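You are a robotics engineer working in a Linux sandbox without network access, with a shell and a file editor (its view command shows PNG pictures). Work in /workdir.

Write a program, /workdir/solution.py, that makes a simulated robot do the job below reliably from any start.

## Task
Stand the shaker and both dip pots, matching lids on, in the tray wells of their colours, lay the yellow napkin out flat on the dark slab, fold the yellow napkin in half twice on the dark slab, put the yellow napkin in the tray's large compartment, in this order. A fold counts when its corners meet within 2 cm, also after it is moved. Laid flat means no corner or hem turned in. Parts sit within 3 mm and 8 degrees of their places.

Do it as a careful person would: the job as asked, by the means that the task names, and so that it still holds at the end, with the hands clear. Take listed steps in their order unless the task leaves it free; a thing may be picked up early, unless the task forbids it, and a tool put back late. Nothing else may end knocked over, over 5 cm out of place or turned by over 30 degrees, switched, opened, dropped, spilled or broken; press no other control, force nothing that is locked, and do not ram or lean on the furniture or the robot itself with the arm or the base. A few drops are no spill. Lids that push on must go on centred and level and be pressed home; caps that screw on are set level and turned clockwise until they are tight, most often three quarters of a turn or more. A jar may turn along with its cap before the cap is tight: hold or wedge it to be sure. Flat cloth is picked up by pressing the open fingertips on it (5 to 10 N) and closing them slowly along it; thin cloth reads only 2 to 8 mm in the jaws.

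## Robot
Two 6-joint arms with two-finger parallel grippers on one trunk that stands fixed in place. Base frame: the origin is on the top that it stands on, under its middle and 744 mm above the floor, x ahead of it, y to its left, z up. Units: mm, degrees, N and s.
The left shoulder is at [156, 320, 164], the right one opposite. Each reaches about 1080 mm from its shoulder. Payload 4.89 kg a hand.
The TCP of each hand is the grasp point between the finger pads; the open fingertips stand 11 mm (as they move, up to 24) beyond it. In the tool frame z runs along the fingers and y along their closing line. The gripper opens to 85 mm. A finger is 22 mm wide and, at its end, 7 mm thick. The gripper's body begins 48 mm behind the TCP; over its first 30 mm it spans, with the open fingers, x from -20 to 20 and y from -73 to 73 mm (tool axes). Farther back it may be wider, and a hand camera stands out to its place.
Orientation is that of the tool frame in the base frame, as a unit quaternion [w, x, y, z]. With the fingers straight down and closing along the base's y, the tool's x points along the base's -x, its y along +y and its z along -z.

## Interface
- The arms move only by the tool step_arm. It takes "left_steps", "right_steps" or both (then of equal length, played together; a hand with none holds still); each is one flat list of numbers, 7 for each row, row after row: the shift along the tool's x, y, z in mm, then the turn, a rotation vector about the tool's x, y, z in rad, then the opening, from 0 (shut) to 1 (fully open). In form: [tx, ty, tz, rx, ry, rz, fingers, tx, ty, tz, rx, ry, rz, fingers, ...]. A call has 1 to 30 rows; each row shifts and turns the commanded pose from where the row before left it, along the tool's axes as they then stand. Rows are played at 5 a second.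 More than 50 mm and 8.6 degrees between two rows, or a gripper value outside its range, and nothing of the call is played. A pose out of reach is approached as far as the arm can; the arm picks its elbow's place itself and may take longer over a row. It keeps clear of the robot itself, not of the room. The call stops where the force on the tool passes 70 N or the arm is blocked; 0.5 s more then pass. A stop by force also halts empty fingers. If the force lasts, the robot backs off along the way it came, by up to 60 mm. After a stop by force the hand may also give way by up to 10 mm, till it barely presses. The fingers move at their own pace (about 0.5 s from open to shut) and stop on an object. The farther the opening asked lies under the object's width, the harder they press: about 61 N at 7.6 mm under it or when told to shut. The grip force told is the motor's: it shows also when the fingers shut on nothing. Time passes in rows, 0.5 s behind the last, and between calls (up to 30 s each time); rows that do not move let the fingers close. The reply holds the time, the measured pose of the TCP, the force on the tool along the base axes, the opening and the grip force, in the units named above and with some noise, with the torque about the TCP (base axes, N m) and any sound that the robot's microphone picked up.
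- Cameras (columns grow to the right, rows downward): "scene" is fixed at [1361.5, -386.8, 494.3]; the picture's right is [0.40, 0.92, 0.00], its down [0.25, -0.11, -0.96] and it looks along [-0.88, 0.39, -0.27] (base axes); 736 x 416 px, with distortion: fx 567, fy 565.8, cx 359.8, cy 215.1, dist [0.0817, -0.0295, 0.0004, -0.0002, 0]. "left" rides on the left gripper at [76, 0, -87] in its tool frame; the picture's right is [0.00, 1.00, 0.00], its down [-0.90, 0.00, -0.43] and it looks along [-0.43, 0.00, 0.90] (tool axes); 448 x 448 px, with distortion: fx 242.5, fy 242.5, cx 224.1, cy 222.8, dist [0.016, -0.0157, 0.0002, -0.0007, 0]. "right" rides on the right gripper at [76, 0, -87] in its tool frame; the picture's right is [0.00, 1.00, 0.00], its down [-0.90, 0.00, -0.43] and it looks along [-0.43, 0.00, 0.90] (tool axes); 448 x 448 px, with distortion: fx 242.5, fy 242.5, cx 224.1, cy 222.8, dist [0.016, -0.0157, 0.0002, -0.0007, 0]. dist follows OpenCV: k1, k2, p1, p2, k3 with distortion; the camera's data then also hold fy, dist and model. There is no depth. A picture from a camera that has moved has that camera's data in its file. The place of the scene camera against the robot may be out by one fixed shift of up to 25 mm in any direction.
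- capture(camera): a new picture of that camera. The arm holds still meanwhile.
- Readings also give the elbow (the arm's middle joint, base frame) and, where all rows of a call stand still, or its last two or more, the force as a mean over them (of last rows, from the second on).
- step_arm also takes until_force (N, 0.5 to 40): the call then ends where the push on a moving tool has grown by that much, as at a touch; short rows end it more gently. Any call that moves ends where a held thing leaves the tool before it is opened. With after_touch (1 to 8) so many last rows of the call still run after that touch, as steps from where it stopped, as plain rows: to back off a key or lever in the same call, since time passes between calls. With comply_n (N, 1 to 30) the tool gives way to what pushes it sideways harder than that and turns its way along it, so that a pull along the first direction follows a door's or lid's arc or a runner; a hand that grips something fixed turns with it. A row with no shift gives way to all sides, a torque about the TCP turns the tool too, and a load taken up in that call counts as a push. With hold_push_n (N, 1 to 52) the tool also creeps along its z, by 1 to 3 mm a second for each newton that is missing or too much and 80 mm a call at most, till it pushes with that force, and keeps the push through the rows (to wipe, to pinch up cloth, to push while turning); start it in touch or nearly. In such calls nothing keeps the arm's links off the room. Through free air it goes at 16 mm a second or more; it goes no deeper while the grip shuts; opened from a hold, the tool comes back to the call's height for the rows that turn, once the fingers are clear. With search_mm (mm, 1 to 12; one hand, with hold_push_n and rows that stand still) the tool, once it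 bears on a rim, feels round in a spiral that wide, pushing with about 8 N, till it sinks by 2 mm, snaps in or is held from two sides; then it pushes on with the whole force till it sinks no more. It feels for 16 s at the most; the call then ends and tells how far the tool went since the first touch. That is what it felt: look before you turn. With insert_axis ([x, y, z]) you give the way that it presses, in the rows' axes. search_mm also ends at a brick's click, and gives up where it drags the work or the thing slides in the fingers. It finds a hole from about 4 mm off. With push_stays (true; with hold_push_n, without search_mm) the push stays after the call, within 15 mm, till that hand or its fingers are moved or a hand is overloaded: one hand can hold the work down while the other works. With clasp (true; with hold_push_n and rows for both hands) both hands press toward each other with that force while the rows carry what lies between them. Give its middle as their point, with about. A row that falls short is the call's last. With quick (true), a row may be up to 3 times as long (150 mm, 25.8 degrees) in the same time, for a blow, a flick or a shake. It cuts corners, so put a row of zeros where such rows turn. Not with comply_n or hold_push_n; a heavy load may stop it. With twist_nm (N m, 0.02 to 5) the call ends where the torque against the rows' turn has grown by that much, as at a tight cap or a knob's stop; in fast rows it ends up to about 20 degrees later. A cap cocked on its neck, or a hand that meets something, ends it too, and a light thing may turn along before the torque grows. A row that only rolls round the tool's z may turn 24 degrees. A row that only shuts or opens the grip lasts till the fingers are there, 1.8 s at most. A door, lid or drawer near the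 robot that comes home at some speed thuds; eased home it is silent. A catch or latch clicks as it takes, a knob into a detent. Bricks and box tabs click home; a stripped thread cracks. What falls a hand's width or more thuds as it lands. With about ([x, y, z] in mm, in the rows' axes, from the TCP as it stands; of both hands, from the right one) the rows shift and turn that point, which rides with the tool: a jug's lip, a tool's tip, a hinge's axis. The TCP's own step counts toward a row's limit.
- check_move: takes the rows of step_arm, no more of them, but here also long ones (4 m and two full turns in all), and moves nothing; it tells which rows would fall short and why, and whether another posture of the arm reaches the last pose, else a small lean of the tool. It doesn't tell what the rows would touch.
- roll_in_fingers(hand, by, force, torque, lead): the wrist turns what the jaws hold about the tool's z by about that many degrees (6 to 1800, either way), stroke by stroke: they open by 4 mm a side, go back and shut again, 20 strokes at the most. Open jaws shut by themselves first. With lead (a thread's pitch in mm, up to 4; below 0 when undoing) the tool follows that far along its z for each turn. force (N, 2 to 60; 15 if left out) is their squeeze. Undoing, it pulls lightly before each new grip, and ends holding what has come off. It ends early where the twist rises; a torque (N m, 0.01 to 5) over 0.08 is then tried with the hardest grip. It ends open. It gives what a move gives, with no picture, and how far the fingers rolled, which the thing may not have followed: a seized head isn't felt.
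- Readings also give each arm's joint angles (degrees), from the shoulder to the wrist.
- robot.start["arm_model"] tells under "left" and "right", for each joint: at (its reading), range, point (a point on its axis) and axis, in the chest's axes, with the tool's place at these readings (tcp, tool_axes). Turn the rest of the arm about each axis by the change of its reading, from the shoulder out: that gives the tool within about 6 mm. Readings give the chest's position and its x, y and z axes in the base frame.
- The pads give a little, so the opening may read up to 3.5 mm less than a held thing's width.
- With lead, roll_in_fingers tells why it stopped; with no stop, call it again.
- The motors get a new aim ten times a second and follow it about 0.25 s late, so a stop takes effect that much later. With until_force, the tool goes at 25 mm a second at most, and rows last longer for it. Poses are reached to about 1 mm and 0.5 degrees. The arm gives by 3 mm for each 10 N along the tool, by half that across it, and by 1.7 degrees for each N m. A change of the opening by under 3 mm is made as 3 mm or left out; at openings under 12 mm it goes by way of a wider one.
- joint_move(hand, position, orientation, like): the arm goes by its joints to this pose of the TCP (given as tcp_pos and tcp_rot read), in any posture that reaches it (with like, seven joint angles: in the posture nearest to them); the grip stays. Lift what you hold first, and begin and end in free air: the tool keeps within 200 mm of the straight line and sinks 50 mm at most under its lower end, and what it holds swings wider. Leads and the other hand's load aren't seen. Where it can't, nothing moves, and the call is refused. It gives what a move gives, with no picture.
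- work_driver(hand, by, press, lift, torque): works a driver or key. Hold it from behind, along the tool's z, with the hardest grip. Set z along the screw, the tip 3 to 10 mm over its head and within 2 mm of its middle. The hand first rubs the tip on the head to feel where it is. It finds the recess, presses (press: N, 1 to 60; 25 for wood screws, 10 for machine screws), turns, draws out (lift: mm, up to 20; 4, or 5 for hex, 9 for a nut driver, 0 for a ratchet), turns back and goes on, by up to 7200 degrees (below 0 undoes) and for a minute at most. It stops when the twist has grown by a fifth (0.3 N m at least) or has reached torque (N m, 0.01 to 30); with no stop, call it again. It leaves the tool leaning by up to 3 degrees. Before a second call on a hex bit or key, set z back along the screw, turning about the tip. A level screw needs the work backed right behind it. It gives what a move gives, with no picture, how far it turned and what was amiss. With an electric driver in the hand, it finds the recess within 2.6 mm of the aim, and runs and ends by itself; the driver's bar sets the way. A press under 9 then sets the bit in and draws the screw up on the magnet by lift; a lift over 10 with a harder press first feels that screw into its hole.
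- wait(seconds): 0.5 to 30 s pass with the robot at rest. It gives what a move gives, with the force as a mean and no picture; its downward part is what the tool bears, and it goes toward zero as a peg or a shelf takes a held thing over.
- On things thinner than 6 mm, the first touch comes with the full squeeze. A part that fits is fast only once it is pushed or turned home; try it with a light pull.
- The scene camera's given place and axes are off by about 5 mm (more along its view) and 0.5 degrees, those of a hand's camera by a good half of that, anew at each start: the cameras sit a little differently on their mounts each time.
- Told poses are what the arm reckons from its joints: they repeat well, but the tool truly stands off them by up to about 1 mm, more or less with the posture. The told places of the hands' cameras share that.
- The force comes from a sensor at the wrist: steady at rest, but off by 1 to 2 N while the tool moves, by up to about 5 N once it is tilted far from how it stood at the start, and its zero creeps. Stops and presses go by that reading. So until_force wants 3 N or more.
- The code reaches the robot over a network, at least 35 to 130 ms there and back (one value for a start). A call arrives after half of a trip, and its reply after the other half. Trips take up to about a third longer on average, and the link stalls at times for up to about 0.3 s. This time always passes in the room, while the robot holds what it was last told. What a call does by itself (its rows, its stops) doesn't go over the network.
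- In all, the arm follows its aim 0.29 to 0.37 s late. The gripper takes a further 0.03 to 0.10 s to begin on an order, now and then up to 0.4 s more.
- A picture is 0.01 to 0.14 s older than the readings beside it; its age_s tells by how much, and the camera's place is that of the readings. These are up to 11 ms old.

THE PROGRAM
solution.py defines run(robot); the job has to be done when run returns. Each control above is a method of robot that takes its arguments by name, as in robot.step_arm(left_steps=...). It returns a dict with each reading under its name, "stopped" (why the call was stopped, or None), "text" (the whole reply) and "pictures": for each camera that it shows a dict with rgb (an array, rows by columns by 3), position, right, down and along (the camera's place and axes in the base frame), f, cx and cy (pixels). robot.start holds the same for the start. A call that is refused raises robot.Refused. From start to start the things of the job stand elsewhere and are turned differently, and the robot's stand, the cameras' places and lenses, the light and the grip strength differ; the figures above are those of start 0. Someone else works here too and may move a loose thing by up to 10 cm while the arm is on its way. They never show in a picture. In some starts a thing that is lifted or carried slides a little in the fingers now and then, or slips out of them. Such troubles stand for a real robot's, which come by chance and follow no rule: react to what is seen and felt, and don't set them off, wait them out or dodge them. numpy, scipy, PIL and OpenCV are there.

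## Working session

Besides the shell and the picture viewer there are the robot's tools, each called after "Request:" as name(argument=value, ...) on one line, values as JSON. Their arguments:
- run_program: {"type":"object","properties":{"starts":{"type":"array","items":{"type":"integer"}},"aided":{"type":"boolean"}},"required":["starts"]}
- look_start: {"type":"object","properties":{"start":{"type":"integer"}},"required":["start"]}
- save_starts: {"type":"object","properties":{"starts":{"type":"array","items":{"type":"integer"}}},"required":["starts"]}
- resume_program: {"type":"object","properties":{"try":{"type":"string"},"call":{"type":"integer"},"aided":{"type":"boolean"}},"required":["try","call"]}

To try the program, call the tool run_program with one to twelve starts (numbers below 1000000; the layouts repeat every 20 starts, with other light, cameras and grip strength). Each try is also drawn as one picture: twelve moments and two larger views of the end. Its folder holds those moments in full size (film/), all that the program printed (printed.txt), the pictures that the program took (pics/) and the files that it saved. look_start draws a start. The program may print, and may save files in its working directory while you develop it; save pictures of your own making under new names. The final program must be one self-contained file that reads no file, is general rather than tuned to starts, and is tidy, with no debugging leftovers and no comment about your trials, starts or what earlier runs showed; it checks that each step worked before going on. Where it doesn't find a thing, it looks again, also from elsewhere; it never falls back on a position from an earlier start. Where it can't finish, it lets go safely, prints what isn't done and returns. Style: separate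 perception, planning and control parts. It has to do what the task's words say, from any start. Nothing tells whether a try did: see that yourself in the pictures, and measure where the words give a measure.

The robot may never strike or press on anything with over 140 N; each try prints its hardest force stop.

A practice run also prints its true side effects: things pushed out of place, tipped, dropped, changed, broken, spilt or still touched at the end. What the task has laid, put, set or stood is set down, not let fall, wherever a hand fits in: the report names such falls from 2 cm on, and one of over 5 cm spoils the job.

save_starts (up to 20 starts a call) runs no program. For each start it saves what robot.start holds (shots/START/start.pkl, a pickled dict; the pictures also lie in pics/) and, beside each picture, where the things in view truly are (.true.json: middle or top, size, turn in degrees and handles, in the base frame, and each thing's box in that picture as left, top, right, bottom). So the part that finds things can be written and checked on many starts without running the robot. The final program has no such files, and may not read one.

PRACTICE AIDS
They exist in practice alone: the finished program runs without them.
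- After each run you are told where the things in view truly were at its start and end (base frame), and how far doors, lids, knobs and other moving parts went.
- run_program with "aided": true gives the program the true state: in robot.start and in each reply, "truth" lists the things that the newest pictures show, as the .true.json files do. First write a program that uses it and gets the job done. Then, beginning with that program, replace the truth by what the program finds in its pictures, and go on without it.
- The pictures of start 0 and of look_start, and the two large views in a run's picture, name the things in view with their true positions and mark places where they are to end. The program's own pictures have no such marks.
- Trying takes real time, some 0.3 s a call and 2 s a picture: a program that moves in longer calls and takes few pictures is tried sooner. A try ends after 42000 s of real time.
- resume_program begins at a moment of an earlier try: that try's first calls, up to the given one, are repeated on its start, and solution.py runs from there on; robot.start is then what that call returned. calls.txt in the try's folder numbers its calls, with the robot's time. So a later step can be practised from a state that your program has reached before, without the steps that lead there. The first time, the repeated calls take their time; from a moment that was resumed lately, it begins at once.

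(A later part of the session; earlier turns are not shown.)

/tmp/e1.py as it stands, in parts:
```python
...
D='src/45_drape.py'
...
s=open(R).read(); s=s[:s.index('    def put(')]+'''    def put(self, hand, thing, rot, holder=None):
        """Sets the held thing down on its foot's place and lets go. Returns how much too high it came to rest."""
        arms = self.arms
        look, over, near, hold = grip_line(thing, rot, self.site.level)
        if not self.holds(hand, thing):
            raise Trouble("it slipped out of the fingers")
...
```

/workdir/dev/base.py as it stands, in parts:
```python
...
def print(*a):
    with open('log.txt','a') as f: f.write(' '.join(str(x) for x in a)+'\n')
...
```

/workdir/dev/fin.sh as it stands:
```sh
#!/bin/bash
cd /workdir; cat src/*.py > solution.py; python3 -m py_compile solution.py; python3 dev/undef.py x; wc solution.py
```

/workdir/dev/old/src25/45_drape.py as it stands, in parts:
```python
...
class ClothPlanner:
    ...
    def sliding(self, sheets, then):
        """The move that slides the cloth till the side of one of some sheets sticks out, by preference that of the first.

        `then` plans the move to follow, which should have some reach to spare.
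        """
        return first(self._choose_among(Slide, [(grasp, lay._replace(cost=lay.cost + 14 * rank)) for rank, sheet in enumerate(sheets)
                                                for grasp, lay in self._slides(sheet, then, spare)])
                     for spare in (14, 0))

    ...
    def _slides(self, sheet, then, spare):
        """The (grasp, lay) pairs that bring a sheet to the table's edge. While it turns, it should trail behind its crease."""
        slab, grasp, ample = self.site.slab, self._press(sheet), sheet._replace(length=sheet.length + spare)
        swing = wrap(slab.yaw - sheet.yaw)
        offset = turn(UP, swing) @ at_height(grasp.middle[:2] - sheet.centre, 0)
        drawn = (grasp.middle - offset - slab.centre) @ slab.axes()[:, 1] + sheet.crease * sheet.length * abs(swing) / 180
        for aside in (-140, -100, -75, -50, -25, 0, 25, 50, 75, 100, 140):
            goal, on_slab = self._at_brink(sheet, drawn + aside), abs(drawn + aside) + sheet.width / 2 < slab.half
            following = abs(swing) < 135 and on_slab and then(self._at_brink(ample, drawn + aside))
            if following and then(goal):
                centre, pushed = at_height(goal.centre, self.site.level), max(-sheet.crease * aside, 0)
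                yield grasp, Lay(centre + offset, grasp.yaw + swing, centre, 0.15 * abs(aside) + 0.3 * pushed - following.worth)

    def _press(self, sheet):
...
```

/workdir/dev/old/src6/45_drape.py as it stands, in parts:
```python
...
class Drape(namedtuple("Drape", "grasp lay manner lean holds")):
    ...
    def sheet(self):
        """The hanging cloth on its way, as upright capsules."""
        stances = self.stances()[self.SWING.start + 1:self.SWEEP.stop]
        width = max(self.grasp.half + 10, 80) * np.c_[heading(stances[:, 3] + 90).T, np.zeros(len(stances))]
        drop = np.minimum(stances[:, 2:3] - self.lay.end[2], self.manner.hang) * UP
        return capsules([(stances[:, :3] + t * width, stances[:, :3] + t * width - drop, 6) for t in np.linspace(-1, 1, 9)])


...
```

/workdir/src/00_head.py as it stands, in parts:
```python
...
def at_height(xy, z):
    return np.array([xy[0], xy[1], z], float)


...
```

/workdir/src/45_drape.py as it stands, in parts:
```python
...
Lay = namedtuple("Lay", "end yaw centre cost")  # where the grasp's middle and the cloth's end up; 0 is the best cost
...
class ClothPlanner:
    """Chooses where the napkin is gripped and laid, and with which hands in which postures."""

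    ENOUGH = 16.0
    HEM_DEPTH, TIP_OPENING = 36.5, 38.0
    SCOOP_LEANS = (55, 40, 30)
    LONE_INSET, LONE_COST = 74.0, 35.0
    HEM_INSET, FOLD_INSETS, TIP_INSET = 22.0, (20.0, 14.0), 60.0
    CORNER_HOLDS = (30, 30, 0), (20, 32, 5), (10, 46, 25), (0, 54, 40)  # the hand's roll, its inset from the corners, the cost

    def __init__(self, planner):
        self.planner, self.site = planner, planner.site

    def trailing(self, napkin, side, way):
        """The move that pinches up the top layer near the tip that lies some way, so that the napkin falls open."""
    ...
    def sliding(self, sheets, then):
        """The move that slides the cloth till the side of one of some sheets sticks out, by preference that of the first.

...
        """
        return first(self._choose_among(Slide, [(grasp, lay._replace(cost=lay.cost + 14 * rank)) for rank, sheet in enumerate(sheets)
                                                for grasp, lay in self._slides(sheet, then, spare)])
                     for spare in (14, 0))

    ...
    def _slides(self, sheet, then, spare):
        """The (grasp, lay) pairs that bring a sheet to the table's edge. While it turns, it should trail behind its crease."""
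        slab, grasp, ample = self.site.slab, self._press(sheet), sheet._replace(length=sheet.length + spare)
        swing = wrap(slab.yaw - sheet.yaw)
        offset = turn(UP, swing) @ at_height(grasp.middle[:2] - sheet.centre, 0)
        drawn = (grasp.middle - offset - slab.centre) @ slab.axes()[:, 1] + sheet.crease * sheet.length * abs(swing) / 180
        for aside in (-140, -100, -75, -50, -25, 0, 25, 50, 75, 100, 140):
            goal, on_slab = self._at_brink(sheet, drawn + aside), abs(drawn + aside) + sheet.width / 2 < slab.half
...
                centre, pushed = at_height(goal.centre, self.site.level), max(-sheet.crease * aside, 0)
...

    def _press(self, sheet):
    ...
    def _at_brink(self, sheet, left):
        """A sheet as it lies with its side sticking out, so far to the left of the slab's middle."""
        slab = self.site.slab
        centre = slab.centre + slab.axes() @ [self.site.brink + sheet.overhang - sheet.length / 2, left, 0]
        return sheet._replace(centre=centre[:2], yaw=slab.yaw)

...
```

```bash
cd /workdir && python3 - <<'EOF'
p='src/45_drape.py'; s=open(p).read()
old='''            following = abs(swing) < 135 and on_slab and then(self._at_brink(ample, drawn + aside))
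            if following and then(goal):
                centre, pushed = at_height(goal.centre, self.site.level), max(-sheet.crease * aside, 0)
                yield grasp, Lay(centre + offset, grasp.yaw + swing, centre, 0.15 * abs(aside) + 0.3 * pushed - following.worth)
'''
new='''            farther = abs(swing) < 135 and on_slab and then(self._at_brink(ample, drawn + aside))
            nearer_tray = farther and then(self._at_brink(sheet, drawn + aside + spare))
            if nearer_tray:
                centre, pushed = at_height(goal.centre, self.site.level), max(-sheet.crease * aside, 0)
                cost = 0.15 * abs(aside) + 0.3 * pushed - min(farther.worth, nearer_tray.worth)
                yield grasp, Lay(centre + offset, grasp.yaw + swing, centre, cost)
'''
assert old in s; s=s.replace(old,new)
old="which should have some reach to spare."; assert old in s; s=s.replace(old,"which should have some reach and room to spare.")
old="LONE_INSET, LONE_COST = 74.0, 35.0"; assert old in s
open(p,'w').write(s)
EOF
cd dev && python3 t_l2.py | head -5 | cut -c1-220; cd ..; cat > dev/an54.py <<'EOF'
"""fold 2 by end lean, two hands"""
import sys,json,glob,numpy as np,collections
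A=collections.defaultdict(list)
for d in sorted(glob.glob('runs/0[45]*/rec.jsonl')):
    for l in open(d):
        r=json.loads(l)
        if r.get('tag')=='f2' and 'grasp' in r and r.get('held') and 'C0' in r:
            C=np.array(r['C1']); D=np.linalg.norm(C-np.roll(C,1,0),axis=1); A[bool(r['grasp']['half']),r['leans'][1]].append(int(round(D.max())))
for k in sorted(A): print(k,sorted(A[k]))
EOF
python3 dev/an54.py
```

```text
0.94 50:T55/-10(63) 62:T55/-10(63) 75:T55/0(62) 88:T55/0(63) 100:T55/-10(62) 112:T55/-10(62) 127:T55/-10(61) slide to [ 97. 126.   0.] then 64.35 (-20, -10)
0.97 50:T55/-10(63) 62:T55/-10(63) 75:T55/0(62) 88:T55/0(63) 100:T55/-10(62) 112:T55/-10(62) 127:T55/-10(61) slide to [ 97. 126.   0.] then 64.35 (-20, -10)
1 50:T55/-10(63) 62:T55/-10(63) 75:T55/0(62) 88:T55/0(63) 100:T55/-10(62) 112:T55/-10(62) 127:T55/-10(56) slide to [ 97. 126.   0.] then 64.35 (-20, -10)
1.03 50:T55/-10(63) 62:T55/-10(63) 75:T55/0(62) 88:T55/0(63) 100:T55/-10(62) 112:T55/-10(62) 127:L55/10(51) slide to [ 97. 101.   0.] then 64.35 (-20, -10)
1.07 50:T55/-10(63) 62:T55/-10(63) 75:T55/0(62) 88:T55/0(63) 100:T55/-10(62) 112:T55/-10(59) 127:L55/10(51) slide to [ 97. 101.   0.] then 64.35 (-20, -10)
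(False, 10) [14, 14, 17, 31, 60]
(False, 25) [9, 9]
(False, 40) [11, 20]
(True, -10) [6, 6, 6, 7, 9, 9, 12, 12, 13, 14, 15, 18, 18, 71, 71, 75, 175]
(True, 0) [6, 7, 8, 9, 9, 9, 10, 10, 11, 11, 11, 11, 12, 13, 13, 13, 14, 15, 15, 18, 23, 23, 25, 26, 63, 66, 108]
(True, 10) [5, 6, 6, 7, 7, 8, 11, 11, 11, 13, 13, 14, 14, 14, 14, 14, 15, 16, 17, 18, 20, 23, 24]
(True, 25) [7, 7, 7, 8, 8, 9, 9, 10, 10, 10, 10, 11, 11, 13, 17, 18, 22, 22, 28]
(True, 40) [6, 7, 7, 8, 8, 8, 9, 9, 9, 9, 10, 10, 11, 11, 11, 12, 12, 15, 17, 19]Exception ignored on flushing sys.stdout:
BrokenPipeError: [Errno 32] Broken pipe
```

```bash
cd /workdir && cat > dev/an54.py <<'EOF'
"""fold 2 by end lean, two hands"""
import sys,json,glob,numpy as np,collections
A=collections.defaultdict(list)
for d in sorted(glob.glob('runs/0[45]*/rec.jsonl')):
    for l in open(d):
        r=json.loads(l)
        if r.get('tag')=='f2' and 'grasp' in r and r.get('held') and 'C0' in r and r['leans'][1]<=10:
            C=np.array(r['C1']); D=np.linalg.norm(C-np.roll(C,1,0),axis=1); C=np.array(r['C0']); D0=np.sort(np.linalg.norm(C-np.roll(C,1,0),axis=1))[1]
            A[bool(r['grasp']['half']),r['leans'][1]].append('%s:%d>%d'%(d[5:8],D0,round(D.max())))
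for k in sorted(A): print(k,*A[k])
EOF
python3 dev/an54.py; for r in 044 046 047 048 053; do f=$(ls runs/${r}_*/solution.py | head -1); echo $r $(grep -c "Steep fingers open less" $f); done
```

```text
(False, 10) 040:16>31 043:15>14 047:24>17 053:7>14 056:13>60
(True, -10) 043:20>12 043:9>18 043:9>9 044:5>13 044:8>6 046:67>71 046:65>175 046:8>6 046:12>12 047:53>75 047:9>6 048:17>18 048:7>7 048:10>71 048:19>9 048:10>15 053:10>14
(True, 0) 040:15>8 041:15>15 041:16>23 042:12>26 042:5>9 042:9>11 043:12>14 043:13>13 043:8>10 044:11>7 044:32>108 044:12>10 044:18>13 046:5>15 046:4>9 046:11>11 046:15>23 046:61>63 046:56>66 046:20>25 046:3>11 047:7>11 047:10>12 048:8>18 048:10>9 053:13>13 053:9>6
(True, 10) 040:10>7 040:14>11 041:19>11 042:8>23 042:10>13 043:8>6 043:10>15 043:11>20 043:7>17 043:9>6 044:12>14 044:9>5 046:10>7 046:17>24 046:12>14 047:11>14 047:11>14 048:10>11 048:11>8 053:23>18 053:12>14 053:5>13 053:14>16
044 0
046 0
047 0
048 1
053 1
```

```bash
cd /workdir && sed -i 's/LONE_INSET, LONE_COST = 74.0, 35.0/LONE_INSET, LONE_COST = 74.0, 42.0/' src/45_drape.py && (cd dev && python3 t_l2.py 2>/dev/null | grep slide | sed 's/.*slide/slide/'); dev/fin.sh; mkdir -p dev/old/src26 && cp src/*.py dev/old/src26/; diff <(cat dev/old/src25/*.py) solution.py
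```

```text
slide to [ 97. 101.   0.] then 64.35 (-20, -10)
slide to [ 97. 101.   0.] then 64.35 (-20, -10)
slide to [ 97. 101.   0.] then 64.35 (-20, -10)
slide to [ 97. 101.   0.] then 64.35 (-20, -10)
slide to [97. 76.  0.] then 64.35 (-20, -10)
  2514  16094 132512 solution.py
1465c1465
<     LONE_INSET, LONE_COST = 74.0, 35.0
---
>     LONE_INSET, LONE_COST = 74.0, 42.0
1565c1565
<         `then` plans the move to follow, which should have some reach to spare.
---
>         `then` plans the move to follow, which should have some reach and room to spare.
1586,1587c1586,1588
<             following = abs(swing) < 135 and on_slab and then(self._at_brink(ample, drawn + aside))
<             if following and then(goal):
---
>             farther = abs(swing) < 135 and on_slab and then(self._at_brink(ample, drawn + aside))
>             nearer_tray = farther and then(self._at_brink(sheet, drawn + aside + spare))
>             if nearer_tray:
1589c1590,1591
<                 yield grasp, Lay(centre + offset, grasp.yaw + swing, centre, 0.15 * abs(aside) + 0.3 * pushed - following.worth)
---
>                 cost = 0.15 * abs(aside) + 0.3 * pushed - min(farther.worth, nearer_tray.worth)
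>                 yield grasp, Lay(centre + offset, grasp.yaw + swing, centre, cost)
```

Request:
run_program(starts=[16000,16021,16052,16073,16094,16115,16136,16157,16178,16199,16202,16228])

```text
start 16000: the program ran to its end; ended at 950 s after 391 calls; force stops 0; side effects: none; picture: runs/057_start16000/film.png
truly, at the start (base frame, mm): bamboo tasting tray middle [371.0, 497.0, 5.0], turned -59.0 degrees; salsa pot middle [-82.0, -144.0, 16.0], turned 50.0 degrees; salsa pot lid middle [80.0, -99.0, 8.0], turned -134.0 degrees; guacamole pot middle [105.0, -299.0, 16.0], turned -128.0 degrees; guacamole pot lid middle [194.0, -242.0, 8.0], turned -53.0 degrees; pepper shaker middle [-87.0, 60.0, 24.0], turned -142.0 degrees; yellow napkin middle [242.0, 128.0, 1.0], its own corners [[304.0, 209.0, -3.0], [441.0, 174.0, -4.0], [328.0, 133.0, -2.0], [105.0, 13.0, -3.0]], 43% lying open; dark slab top [222.0, 125.0, -4.0], turned -122.0 degrees; tray's large compartment top [335.0, 476.0, 1.0], turned -59.0 degrees
truly, at the end (base frame, mm): bamboo tasting tray middle [371.0, 497.0, 5.0], turned -59.0 degrees; salsa pot middle [429.0, 618.0, 21.0], turned 19.0 degrees; salsa pot lid middle [428.0, 617.0, 47.0], turned -144.0 degrees; guacamole pot middle [504.0, 491.0, 21.0], turned 82.0 degrees; guacamole pot lid middle [504.0, 490.0, 47.0], turned 87.0 degrees; pepper shaker middle [467.0, 554.0, 30.0], turned -152.0 degrees; yellow napkin middle [334.0, 472.0, 4.0], its own corners [[304.0, 368.0, 2.0], [322.0, 358.0, 2.0], [324.0, 371.0, 6.0], [322.0, 368.0, 5.0]], 27% lying open; dark slab top [222.0, 125.0, -4.0], turned -122.0 degrees; tray's large compartment top [335.0, 476.0, 1.0], turned -59.0 degrees
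Done.

start 16021: the program ran to its end; ended at 814 s after 358 calls; force stops 0; side effects: none; picture: runs/057_start16021/film.png
truly, at the start (base frame, mm): bamboo tasting tray middle [312.0, 471.0, 7.0], turned -170.0 degrees; salsa pot middle [359.0, -258.0, 18.0], turned -30.0 degrees; salsa pot lid middle [431.0, -149.0, 10.0], turned -138.0 degrees; guacamole pot middle [449.0, -337.0, 18.0], turned 132.0 degrees; guacamole pot lid middle [229.0, -128.0, 10.0], turned 9.0 degrees; pepper shaker middle [187.0, -247.0, 27.0], turned 53.0 degrees; yellow napkin middle [213.0, 129.0, 2.0], its own corners [[220.0, 231.0, -2.0], [353.0, 276.0, -3.0], [281.0, 181.0, 0.0], [160.0, -44.0, -3.0]], 43% lying open; dark slab top [284.0, 98.0, -3.0], turned -92.0 degrees; tray's large compartment top [304.0, 514.0, 3.0], turned -170.0 degrees
truly, at the end (base frame, mm): bamboo tasting tray middle [311.0, 471.0, 7.0], turned -170.0 degrees; salsa pot middle [407.0, 370.0, 24.0], turned -49.0 degrees; salsa pot lid middle [407.0, 369.0, 51.0], turned -28.0 degrees; guacamole pot middle [256.0, 344.0, 24.0], turned -39.0 degrees; guacamole pot lid middle [255.0, 345.0, 51.0], turned 158.0 degrees; pepper shaker middle [332.0, 357.0, 32.0], turned -157.0 degrees; yellow napkin middle [310.0, 516.0, 6.0], its own corners [[378.0, 436.0, 3.0], [385.0, 439.0, 5.0], [390.0, 445.0, 5.0], [388.0, 444.0, 8.0]], 27% lying open; dark slab top [284.0, 98.0, -3.0], turned -92.0 degrees; tray's large compartment top [304.0, 514.0, 3.0], turned -170.0 degrees
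Done.

start 16052: the program ran to its end; ended at 811 s after 361 calls; force stops 0; side effects: none; picture: runs/057_start16052/film.png
truly, at the start (base frame, mm): bamboo tasting tray middle [336.0, 546.0, 2.0], turned -148.0 degrees; salsa pot middle [465.0, -173.0, 13.0], turned 68.0 degrees; salsa pot lid middle [124.0, -119.0, 6.0], turned 42.0 degrees; guacamole pot middle [268.0, -163.0, 13.0], turned -88.0 degrees; guacamole pot lid middle [370.0, -119.0, 6.0], turned 81.0 degrees; pepper shaker middle [114.0, -239.0, 22.0], turned 132.0 degrees; yellow napkin middle [297.0, 162.0, -2.0], its own corners [[301.0, 264.0, -6.0], [434.0, 312.0, -7.0], [365.0, 216.0, -5.0], [252.0, -12.0, -6.0]], 44% lying open; dark slab top [312.0, 144.0, -8.0], turned -92.0 degrees; tray's large compartment top [312.0, 583.0, -2.0], turned -148.0 degrees
truly, at the end (base frame, mm): bamboo tasting tray middle [336.0, 546.0, 2.0], turned -148.0 degrees; salsa pot middle [462.0, 489.0, 19.0], turned 38.0 degrees; salsa pot lid middle [463.0, 489.0, 46.0], turned 52.0 degrees; guacamole pot middle [333.0, 408.0, 19.0], turned -157.0 degrees; guacamole pot lid middle [333.0, 407.0, 46.0], turned 71.0 degrees; pepper shaker middle [397.0, 450.0, 28.0], turned 112.0 degrees; yellow napkin middle [308.0, 585.0, 1.0], its own corners [[349.0, 681.0, -1.0], [343.0, 684.0, -1.0], [339.0, 688.0, 0.0], [341.0, 689.0, 2.0]], 26% lying open; dark slab top [312.0, 144.0, -8.0], turned -92.0 degrees; tray's large compartment top [312.0, 583.0, -2.0], turned -148.0 degrees
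Done.

start 16073: the program ran to its end; ended at 972 s after 446 calls; force stops 0; side effects: none; picture: runs/057_start16073/film.png
truly, at the start (base frame, mm): bamboo tasting tray middle [364.0, 396.0, 8.0], turned -101.0 degrees; salsa pot middle [449.0, -210.0, 19.0], turned -144.0 degrees; salsa pot lid middle [438.0, -312.0, 12.0], turned 104.0 degrees; guacamole pot middle [206.0, -325.0, 19.0], turned 92.0 degrees; guacamole pot lid middle [337.0, -356.0, 12.0], turned 180.0 degrees; pepper shaker middle [298.0, -212.0, 28.0], turned -28.0 degrees; yellow napkin middle [279.0, 48.0, 4.0], its own corners [[284.0, 149.0, 0.0], [417.0, 197.0, -1.0], [347.0, 100.0, 1.0], [229.0, -126.0, 0.0]], 43% lying open; dark slab top [303.0, 20.0, -1.0], turned -93.0 degrees; tray's large compartment top [321.0, 404.0, 4.0], turned -101.0 degrees
truly, at the end (base frame, mm): bamboo tasting tray middle [365.0, 397.0, 8.0], turned -101.0 degrees; salsa pot middle [492.0, 449.0, 25.0], turned -36.0 degrees; salsa pot lid middle [492.0, 449.0, 52.0], turned -116.0 degrees; guacamole pot middle [464.0, 300.0, 25.0], turned -129.0 degrees; guacamole pot lid middle [464.0, 300.0, 52.0], turned -37.0 degrees; pepper shaker middle [478.0, 374.0, 34.0], turned -41.0 degrees; yellow napkin middle [324.0, 401.0, 8.0], its own corners [[390.0, 318.0, 7.0], [394.0, 318.0, 5.0], [384.0, 318.0, 11.0], [378.0, 308.0, 8.0]], 27% lying open; dark slab top [303.0, 20.0, -1.0], turned -93.0 degrees; tray's large compartment top [321.0, 406.0, 4.0], turned -101.0 degrees
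Trouble: the fingers didn't get round the red pot.
Done.

start 16094: the program ran to its end; ended at 930 s after 415 calls; force stops 0; side effects: none; picture: runs/057_start16094/film.png
truly, at the start (base frame, mm): bamboo tasting tray middle [341.0, 461.0, 9.0], turned -35.0 degrees; salsa pot middle [297.0, -421.0, 19.0], turned -149.0 degrees; salsa pot lid middle [479.0, -225.0, 12.0], turned 147.0 degrees; guacamole pot middle [411.0, -441.0, 19.0], turned 160.0 degrees; guacamole pot lid middle [418.0, -335.0, 12.0], turned -110.0 degrees; pepper shaker middle [95.0, -279.0, 27.0], turned -41.0 degrees; yellow napkin middle [295.0, 32.0, 5.0], its own corners [[286.0, 133.0, 1.0], [412.0, 199.0, 0.0], [356.0, 94.0, 2.0], [270.0, -146.0, 1.0]], 44% lying open; dark slab top [331.0, 31.0, -1.0], turned -96.0 degrees; tray's large compartment top [316.0, 428.0, 5.0], turned -35.0 degrees
truly, at the end (base frame, mm): bamboo tasting tray middle [340.0, 462.0, 9.0], turned -35.0 degrees; salsa pot middle [344.0, 593.0, 25.0], turned 141.0 degrees; salsa pot lid middle [343.0, 592.0, 50.0], turned 36.0 degrees; guacamole pot middle [461.0, 510.0, 25.0], turned 79.0 degrees; guacamole pot lid middle [460.0, 510.0, 50.0], turned -180.0 degrees; pepper shaker middle [403.0, 552.0, 33.0], turned 159.0 degrees; yellow napkin middle [321.0, 434.0, 11.0], its own corners [[302.0, 536.0, 11.0], [299.0, 534.0, 12.0], [297.0, 533.0, 17.0], [305.0, 532.0, 25.0]], 25% lying open; dark slab top [331.0, 31.0, -1.0], turned -96.0 degrees; tray's large compartment top [316.0, 428.0, 5.0], turned -35.0 degrees
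Trouble: the fingers didn't get round the red lid.
Done.

start 16115: the program ran to its end; ended at 846 s after 379 calls; force stops 0; side effects: none; picture: runs/057_start16115/film.png
truly, at the start (base frame, mm): bamboo tasting tray middle [295.0, 412.0, 1.0], turned -156.0 degrees; salsa pot middle [394.0, -447.0, 12.0], turned 70.0 degrees; salsa pot lid middle [495.0, -461.0, 4.0], turned 96.0 degrees; guacamole pot middle [476.0, -316.0, 12.0], turned -3.0 degrees; guacamole pot lid middle [375.0, -297.0, 4.0], turned 92.0 degrees; pepper shaker middle [245.0, -348.0, 21.0], turned 85.0 degrees; yellow napkin middle [327.0, -14.0, -4.0], its own corners [[315.0, 87.0, -9.0], [439.0, 156.0, -9.0], [386.0, 49.0, -7.0], [308.0, -193.0, -8.0]], 44% lying open; dark slab top [302.0, -7.0, -10.0], turned -84.0 degrees; tray's large compartment top [277.0, 454.0, -4.0], turned -156.0 degrees; wooden rolling pin middle [134.0, -870.0, 169.0], turned -76.0 degrees
truly, at the end (base frame, mm): bamboo tasting tray middle [295.0, 412.0, 1.0], turned -156.0 degrees; salsa pot middle [417.0, 335.0, 18.0], turned -18.0 degrees; salsa pot lid middle [417.0, 335.0, 46.0], turned 108.0 degrees; guacamole pot middle [272.0, 269.0, 18.0], turned 93.0 degrees; guacamole pot lid middle [271.0, 268.0, 46.0], turned -158.0 degrees; pepper shaker middle [345.0, 301.0, 27.0], turned -5.0 degrees; yellow napkin middle [287.0, 463.0, 0.0], its own corners [[326.0, 561.0, -3.0], [326.0, 560.0, 5.0], [318.0, 559.0, 2.0], [318.0, 557.0, 6.0]], 26% lying open; dark slab top [302.0, -7.0, -10.0], turned -84.0 degrees; tray's large compartment top [277.0, 454.0, -4.0], turned -156.0 degrees
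Done.

start 16136: the program ran to its end; ended at 964 s after 410 calls; force stops 0; side effects: none; picture: runs/057_start16136/film.png
truly, at the start (base frame, mm): bamboo tasting tray middle [216.0, 193.0, 7.0], turned -89.0 degrees; salsa pot middle [224.0, -494.0, 19.0], turned 10.0 degrees; salsa pot lid middle [-4.0, -259.0, 11.0], turned 55.0 degrees; guacamole pot middle [274.0, -637.0, 19.0], turned -171.0 degrees; guacamole pot lid middle [379.0, -445.0, 11.0], turned -37.0 degrees; pepper shaker middle [208.0, -389.0, 28.0], turned -48.0 degrees; yellow napkin middle [255.0, -134.0, 2.0], its own corners [[266.0, -33.0, -2.0], [401.0, 8.0, -3.0], [326.0, -85.0, -1.0], [198.0, -305.0, -2.0]], 43% lying open; dark slab top [261.0, -138.0, -3.0], turned -93.0 degrees; tray's large compartment top [169.0, 193.0, 3.0], turned -89.0 degrees; wooden rolling pin middle [-54.0, -961.0, 177.0], turned -85.0 degrees
truly, at the end (base frame, mm): bamboo tasting tray middle [213.0, 195.0, 7.0], turned -89.0 degrees; salsa pot middle [334.0, 277.0, 25.0], turned -81.0 degrees; salsa pot lid middle [335.0, 277.0, 54.0], turned -175.0 degrees; guacamole pot middle [338.0, 116.0, 25.0], turned -170.0 degrees; guacamole pot lid middle [339.0, 115.0, 54.0], turned -18.0 degrees; pepper shaker middle [337.0, 198.0, 34.0], turned -105.0 degrees; yellow napkin middle [168.0, 193.0, 7.0], its own corners [[103.0, 111.0, 12.0], [102.0, 111.0, 11.0], [104.0, 112.0, 3.0], [105.0, 111.0, 12.0]], 25% lying open; dark slab top [261.0, -138.0, -3.0], turned -93.0 degrees; tray's large compartment top [167.0, 194.0, 3.0], turned -89.0 degrees
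Done.

start 16157: the program ran to its end; ended at 874 s after 408 calls; force stops 0; side effects: none; picture: runs/057_start16157/film.png
truly, at the start (base frame, mm): bamboo tasting tray middle [309.0, 522.0, 10.0], turned -163.0 degrees; salsa pot middle [453.0, -132.0, 22.0], turned 13.0 degrees; salsa pot lid middle [322.0, -253.0, 14.0], turned -34.0 degrees; guacamole pot middle [422.0, -266.0, 22.0], turned 103.0 degrees; guacamole pot lid middle [316.0, -126.0, 14.0], turned -119.0 degrees; pepper shaker middle [215.0, -125.0, 32.0], turned 0.0 degrees; yellow napkin middle [300.0, 144.0, 5.0], its own corners [[304.0, 246.0, 1.0], [436.0, 295.0, 0.0], [368.0, 197.0, 2.0], [252.0, -30.0, 1.0]], 43% lying open; dark slab top [324.0, 117.0, 0.0], turned -93.0 degrees; tray's large compartment top [295.0, 567.0, 6.0], turned -163.0 degrees
truly, at the end (base frame, mm): bamboo tasting tray middle [308.0, 522.0, 10.0], turned -163.0 degrees; salsa pot middle [422.0, 426.0, 29.0], turned 19.0 degrees; salsa pot lid middle [421.0, 425.0, 58.0], turned -44.0 degrees; guacamole pot middle [266.0, 379.0, 29.0], turned -1.0 degrees; guacamole pot lid middle [265.0, 378.0, 58.0], turned -39.0 degrees; pepper shaker middle [344.0, 403.0, 38.0], turned -93.0 degrees; yellow napkin middle [285.0, 565.0, 9.0], its own corners [[343.0, 655.0, 7.0], [345.0, 653.0, 11.0], [338.0, 658.0, 10.0], [345.0, 648.0, 14.0]], 26% lying open; dark slab top [324.0, 117.0, 0.0], turned -93.0 degrees; tray's large compartment top [294.0, 568.0, 6.0], turned -163.0 degrees
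Done.

start 16178: the program ran to its end; ended at 941 s after 425 calls; force stops 0; side effects: none; picture: runs/057_start16178/film.png
truly, at the start (base frame, mm): bamboo tasting tray middle [356.0, 391.0, 1.0], turned 94.0 degrees; salsa pot middle [229.0, -448.0, 11.0], turned 121.0 degrees; salsa pot lid middle [183.0, -323.0, 4.0], turned 97.0 degrees; guacamole pot middle [460.0, -287.0, 11.0], turned 51.0 degrees; guacamole pot lid middle [235.0, -241.0, 4.0], turned 2.0 degrees; pepper shaker middle [342.0, -363.0, 20.0], turned -177.0 degrees; yellow napkin middle [294.0, 39.0, -4.0], its own corners [[299.0, 141.0, -8.0], [431.0, 189.0, -9.0], [362.0, 92.0, -7.0], [245.0, -135.0, -8.0]], 43% lying open; dark slab top [318.0, 12.0, -9.0], turned -93.0 degrees; tray's large compartment top [400.0, 395.0, -3.0], turned 94.0 degrees
truly, at the end (base frame, mm): bamboo tasting tray middle [356.0, 391.0, 1.0], turned 94.0 degrees; salsa pot middle [245.0, 307.0, 17.0], turned 40.0 degrees; salsa pot lid middle [244.0, 308.0, 45.0], turned 17.0 degrees; guacamole pot middle [236.0, 457.0, 17.0], turned 11.0 degrees; guacamole pot lid middle [235.0, 458.0, 45.0], turned -38.0 degrees; pepper shaker middle [240.0, 382.0, 26.0], turned 63.0 degrees; yellow napkin middle [403.0, 390.0, -1.0], its own corners [[482.0, 315.0, 0.0], [485.0, 324.0, -3.0], [482.0, 323.0, -1.0], [486.0, 321.0, 0.0]], 26% lying open; dark slab top [318.0, 12.0, -9.0], turned -93.0 degrees; tray's large compartment top [399.0, 395.0, -3.0], turned 94.0 degrees
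Done.

start 16199: the program ran to its end; ended at 984 s after 426 calls; force stops 0; side effects: none; picture: runs/057_start16199/film.png
truly, at the start (base frame, mm): bamboo tasting tray middle [315.0, 385.0, 0.0], turned 7.0 degrees; salsa pot middle [20.0, -229.0, 10.0], turned -87.0 degrees; salsa pot lid middle [188.0, -298.0, 3.0], turned -177.0 degrees; guacamole pot middle [429.0, -447.0, 10.0], turned -31.0 degrees; guacamole pot lid middle [265.0, -375.0, 3.0], turned 15.0 degrees; pepper shaker middle [335.0, -255.0, 19.0], turned 108.0 degrees; yellow napkin middle [292.0, 9.0, -4.0], its own corners [[291.0, 112.0, -8.0], [421.0, 166.0, -9.0], [357.0, 67.0, -7.0], [250.0, -173.0, -8.0]], 43% lying open; dark slab top [306.0, -3.0, -10.0], turned -96.0 degrees; tray's large compartment top [321.0, 343.0, -4.0], turned 7.0 degrees
truly, at the end (base frame, mm): bamboo tasting tray middle [315.0, 385.0, 0.0], turned 7.0 degrees; salsa pot middle [229.0, 486.0, 16.0], turned 123.0 degrees; salsa pot lid middle [229.0, 487.0, 42.0], turned 73.0 degrees; guacamole pot middle [374.0, 505.0, 16.0], turned -121.0 degrees; guacamole pot lid middle [373.0, 506.0, 42.0], turned -95.0 degrees; pepper shaker middle [301.0, 494.0, 25.0], turned 79.0 degrees; yellow napkin middle [323.0, 341.0, -1.0], its own corners [[396.0, 427.0, -2.0], [396.0, 419.0, 7.0], [388.0, 420.0, -3.0], [389.0, 417.0, -3.0]], 26% lying open; dark slab top [306.0, -3.0, -10.0], turned -96.0 degrees; tray's large compartment top [321.0, 343.0, -4.0], turned 7.0 degrees
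Trouble: the fingers didn't get round the grey shaker.
Done.

start 16202: the program ran to its end; ended at 849 s after 379 calls; force stops 0; side effects: none; picture: runs/057_start16202/film.png
truly, at the start (base frame, mm): bamboo tasting tray middle [295.0, 448.0, 7.0], turned 180.0 degrees; salsa pot middle [378.0, -238.0, 18.0], turned -100.0 degrees; salsa pot lid middle [160.0, -249.0, 11.0], turned -72.0 degrees; guacamole pot middle [115.0, -133.0, 18.0], turned -111.0 degrees; guacamole pot lid middle [216.0, -370.0, 11.0], turned 45.0 degrees; pepper shaker middle [18.0, -190.0, 26.0], turned 72.0 degrees; yellow napkin middle [248.0, 85.0, 4.0], its own corners [[270.0, 184.0, -1.0], [409.0, 209.0, -1.0], [324.0, 126.0, 1.0], [172.0, -79.0, -1.0]], 43% lying open; dark slab top [269.0, 64.0, -2.0], turned -101.0 degrees; tray's large compartment top [296.0, 490.0, 4.0], turned 180.0 degrees
truly, at the end (base frame, mm): bamboo tasting tray middle [295.0, 448.0, 7.0], turned 180.0 degrees; salsa pot middle [367.0, 336.0, 23.0], turned -126.0 degrees; salsa pot lid middle [367.0, 335.0, 49.0], turned 57.0 degrees; guacamole pot middle [221.0, 338.0, 23.0], turned -161.0 degrees; guacamole pot lid middle [220.0, 338.0, 49.0], turned -35.0 degrees; pepper shaker middle [294.0, 337.0, 32.0], turned -79.0 degrees; yellow napkin middle [300.0, 492.0, 6.0], its own corners [[379.0, 413.0, 5.0], [381.0, 413.0, 4.0], [374.0, 423.0, 11.0], [372.0, 415.0, 12.0]], 26% lying open; dark slab top [269.0, 64.0, -2.0], turned -101.0 degrees; tray's large compartment top [296.0, 490.0, 4.0], turned 180.0 degrees
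Done.

start 16228: the program ran to its end; ended at 884 s after 396 calls; force stops 0; side effects: none; picture: runs/057_start16228/film.png
truly, at the start (base frame, mm): bamboo tasting tray middle [325.0, 463.0, 6.0], turned 74.0 degrees; salsa pot middle [343.0, -161.0, 17.0], turned 150.0 degrees; salsa pot lid middle [449.0, -137.0, 9.0], turned -31.0 degrees; guacamole pot middle [418.0, -297.0, 17.0], turned -87.0 degrees; guacamole pot lid middle [231.0, -295.0, 9.0], turned 124.0 degrees; pepper shaker middle [242.0, -121.0, 26.0], turned -90.0 degrees; yellow napkin middle [215.0, 146.0, 1.0], its own corners [[201.0, 247.0, -3.0], [324.0, 317.0, -4.0], [272.0, 211.0, -2.0], [199.0, -32.0, -3.0]], 43% lying open; dark slab top [298.0, 112.0, -4.0], turned -92.0 degrees; tray's large compartment top [368.0, 451.0, 2.0], turned 74.0 degrees
truly, at the end (base frame, mm): bamboo tasting tray middle [324.0, 464.0, 6.0], turned 74.0 degrees; salsa pot middle [190.0, 422.0, 23.0], turned 159.0 degrees; salsa pot lid middle [190.0, 422.0, 50.0], turned -1.0 degrees; guacamole pot middle [233.0, 571.0, 23.0], turned 76.0 degrees; guacamole pot lid middle [232.0, 571.0, 50.0], turned 163.0 degrees; pepper shaker middle [210.0, 497.0, 32.0], turned -170.0 degrees; yellow napkin middle [370.0, 450.0, 5.0], its own corners [[322.0, 549.0, 3.0], [318.0, 542.0, 4.0], [321.0, 543.0, 9.0], [318.0, 549.0, 3.0]], 26% lying open; dark slab top [298.0, 112.0, -4.0], turned -92.0 degrees; tray's large compartment top [367.0, 452.0, 2.0], turned 74.0 degrees
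Done.
```

```bash
cd /workdir && cat dev/old/src26/*.py | cmp - solution.py; cat > dev/c057.txt <<'EOF'
16000 [[304,368,2],[322,358,2],[324,371,6],[322,368,5]]
16021 [[378,436,3],[385,439,5],[390,445,5],[388,444,8]]
16052 [[349,681,-1],[343,684,-1],[339,688,0],[341,689,2]]
16073 [[390,318,7],[394,318,5],[384,318,11],[378,308,8]]
16094 [[302,536,11],[299,534,12],[297,533,17],[305,532,25]]
16115 [[326,561,-3],[326,560,5],[318,559,2],[318,557,6]]
16136 [[103,111,12],[102,111,11],[104,112,3],[105,111,12]]
16157 [[343,655,7],[345,653,11],[338,658,10],[345,648,14]]
16178 [[482,315,0],[485,324,-3],[482,323,-1],[486,321,0]]
16199 [[396,427,-2],[396,419,7],[388,420,-3],[389,417,-3]]
16202 [[379,413,5],[381,413,4],[374,423,11],[372,415,12]]
16228 [[322,549,3],[318,542,4],[321,543,9],[318,549,3]]
EOF
cat > dev/cd.py <<'EOF'
import sys,numpy as np
for l in open(sys.argv[1]):
    s,C=l.split(None,1); C=np.array(eval(C),float); print(s,'adjacent %.1f  any pair %.1f'%(np.linalg.norm(C-np.roll(C,1,0),axis=1).max(),np.linalg.norm(C-C[:,None],axis=2).max()))
EOF
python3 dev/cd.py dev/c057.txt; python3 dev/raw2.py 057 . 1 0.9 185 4
```

```text
16000 adjacent 20.6  any pair 20.6
16021 adjacent 13.7  any pair 15.1
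16052 adjacent 11.7  any pair 12.2
16073 adjacent 15.7  any pair 19.1
16094 adjacent 14.9  any pair 14.9
16115 adjacent 12.7  any pair 12.7
16136 adjacent 9.1  any pair 9.1
16157 adjacent 12.8  any pair 12.8
16178 adjacent 9.9  any pair 9.9
16199 adjacent 12.8  any pair 12.8
16202 adjacent 14.1  any pair 14.1
16228 adjacent 9.0  any pair 9.0
```

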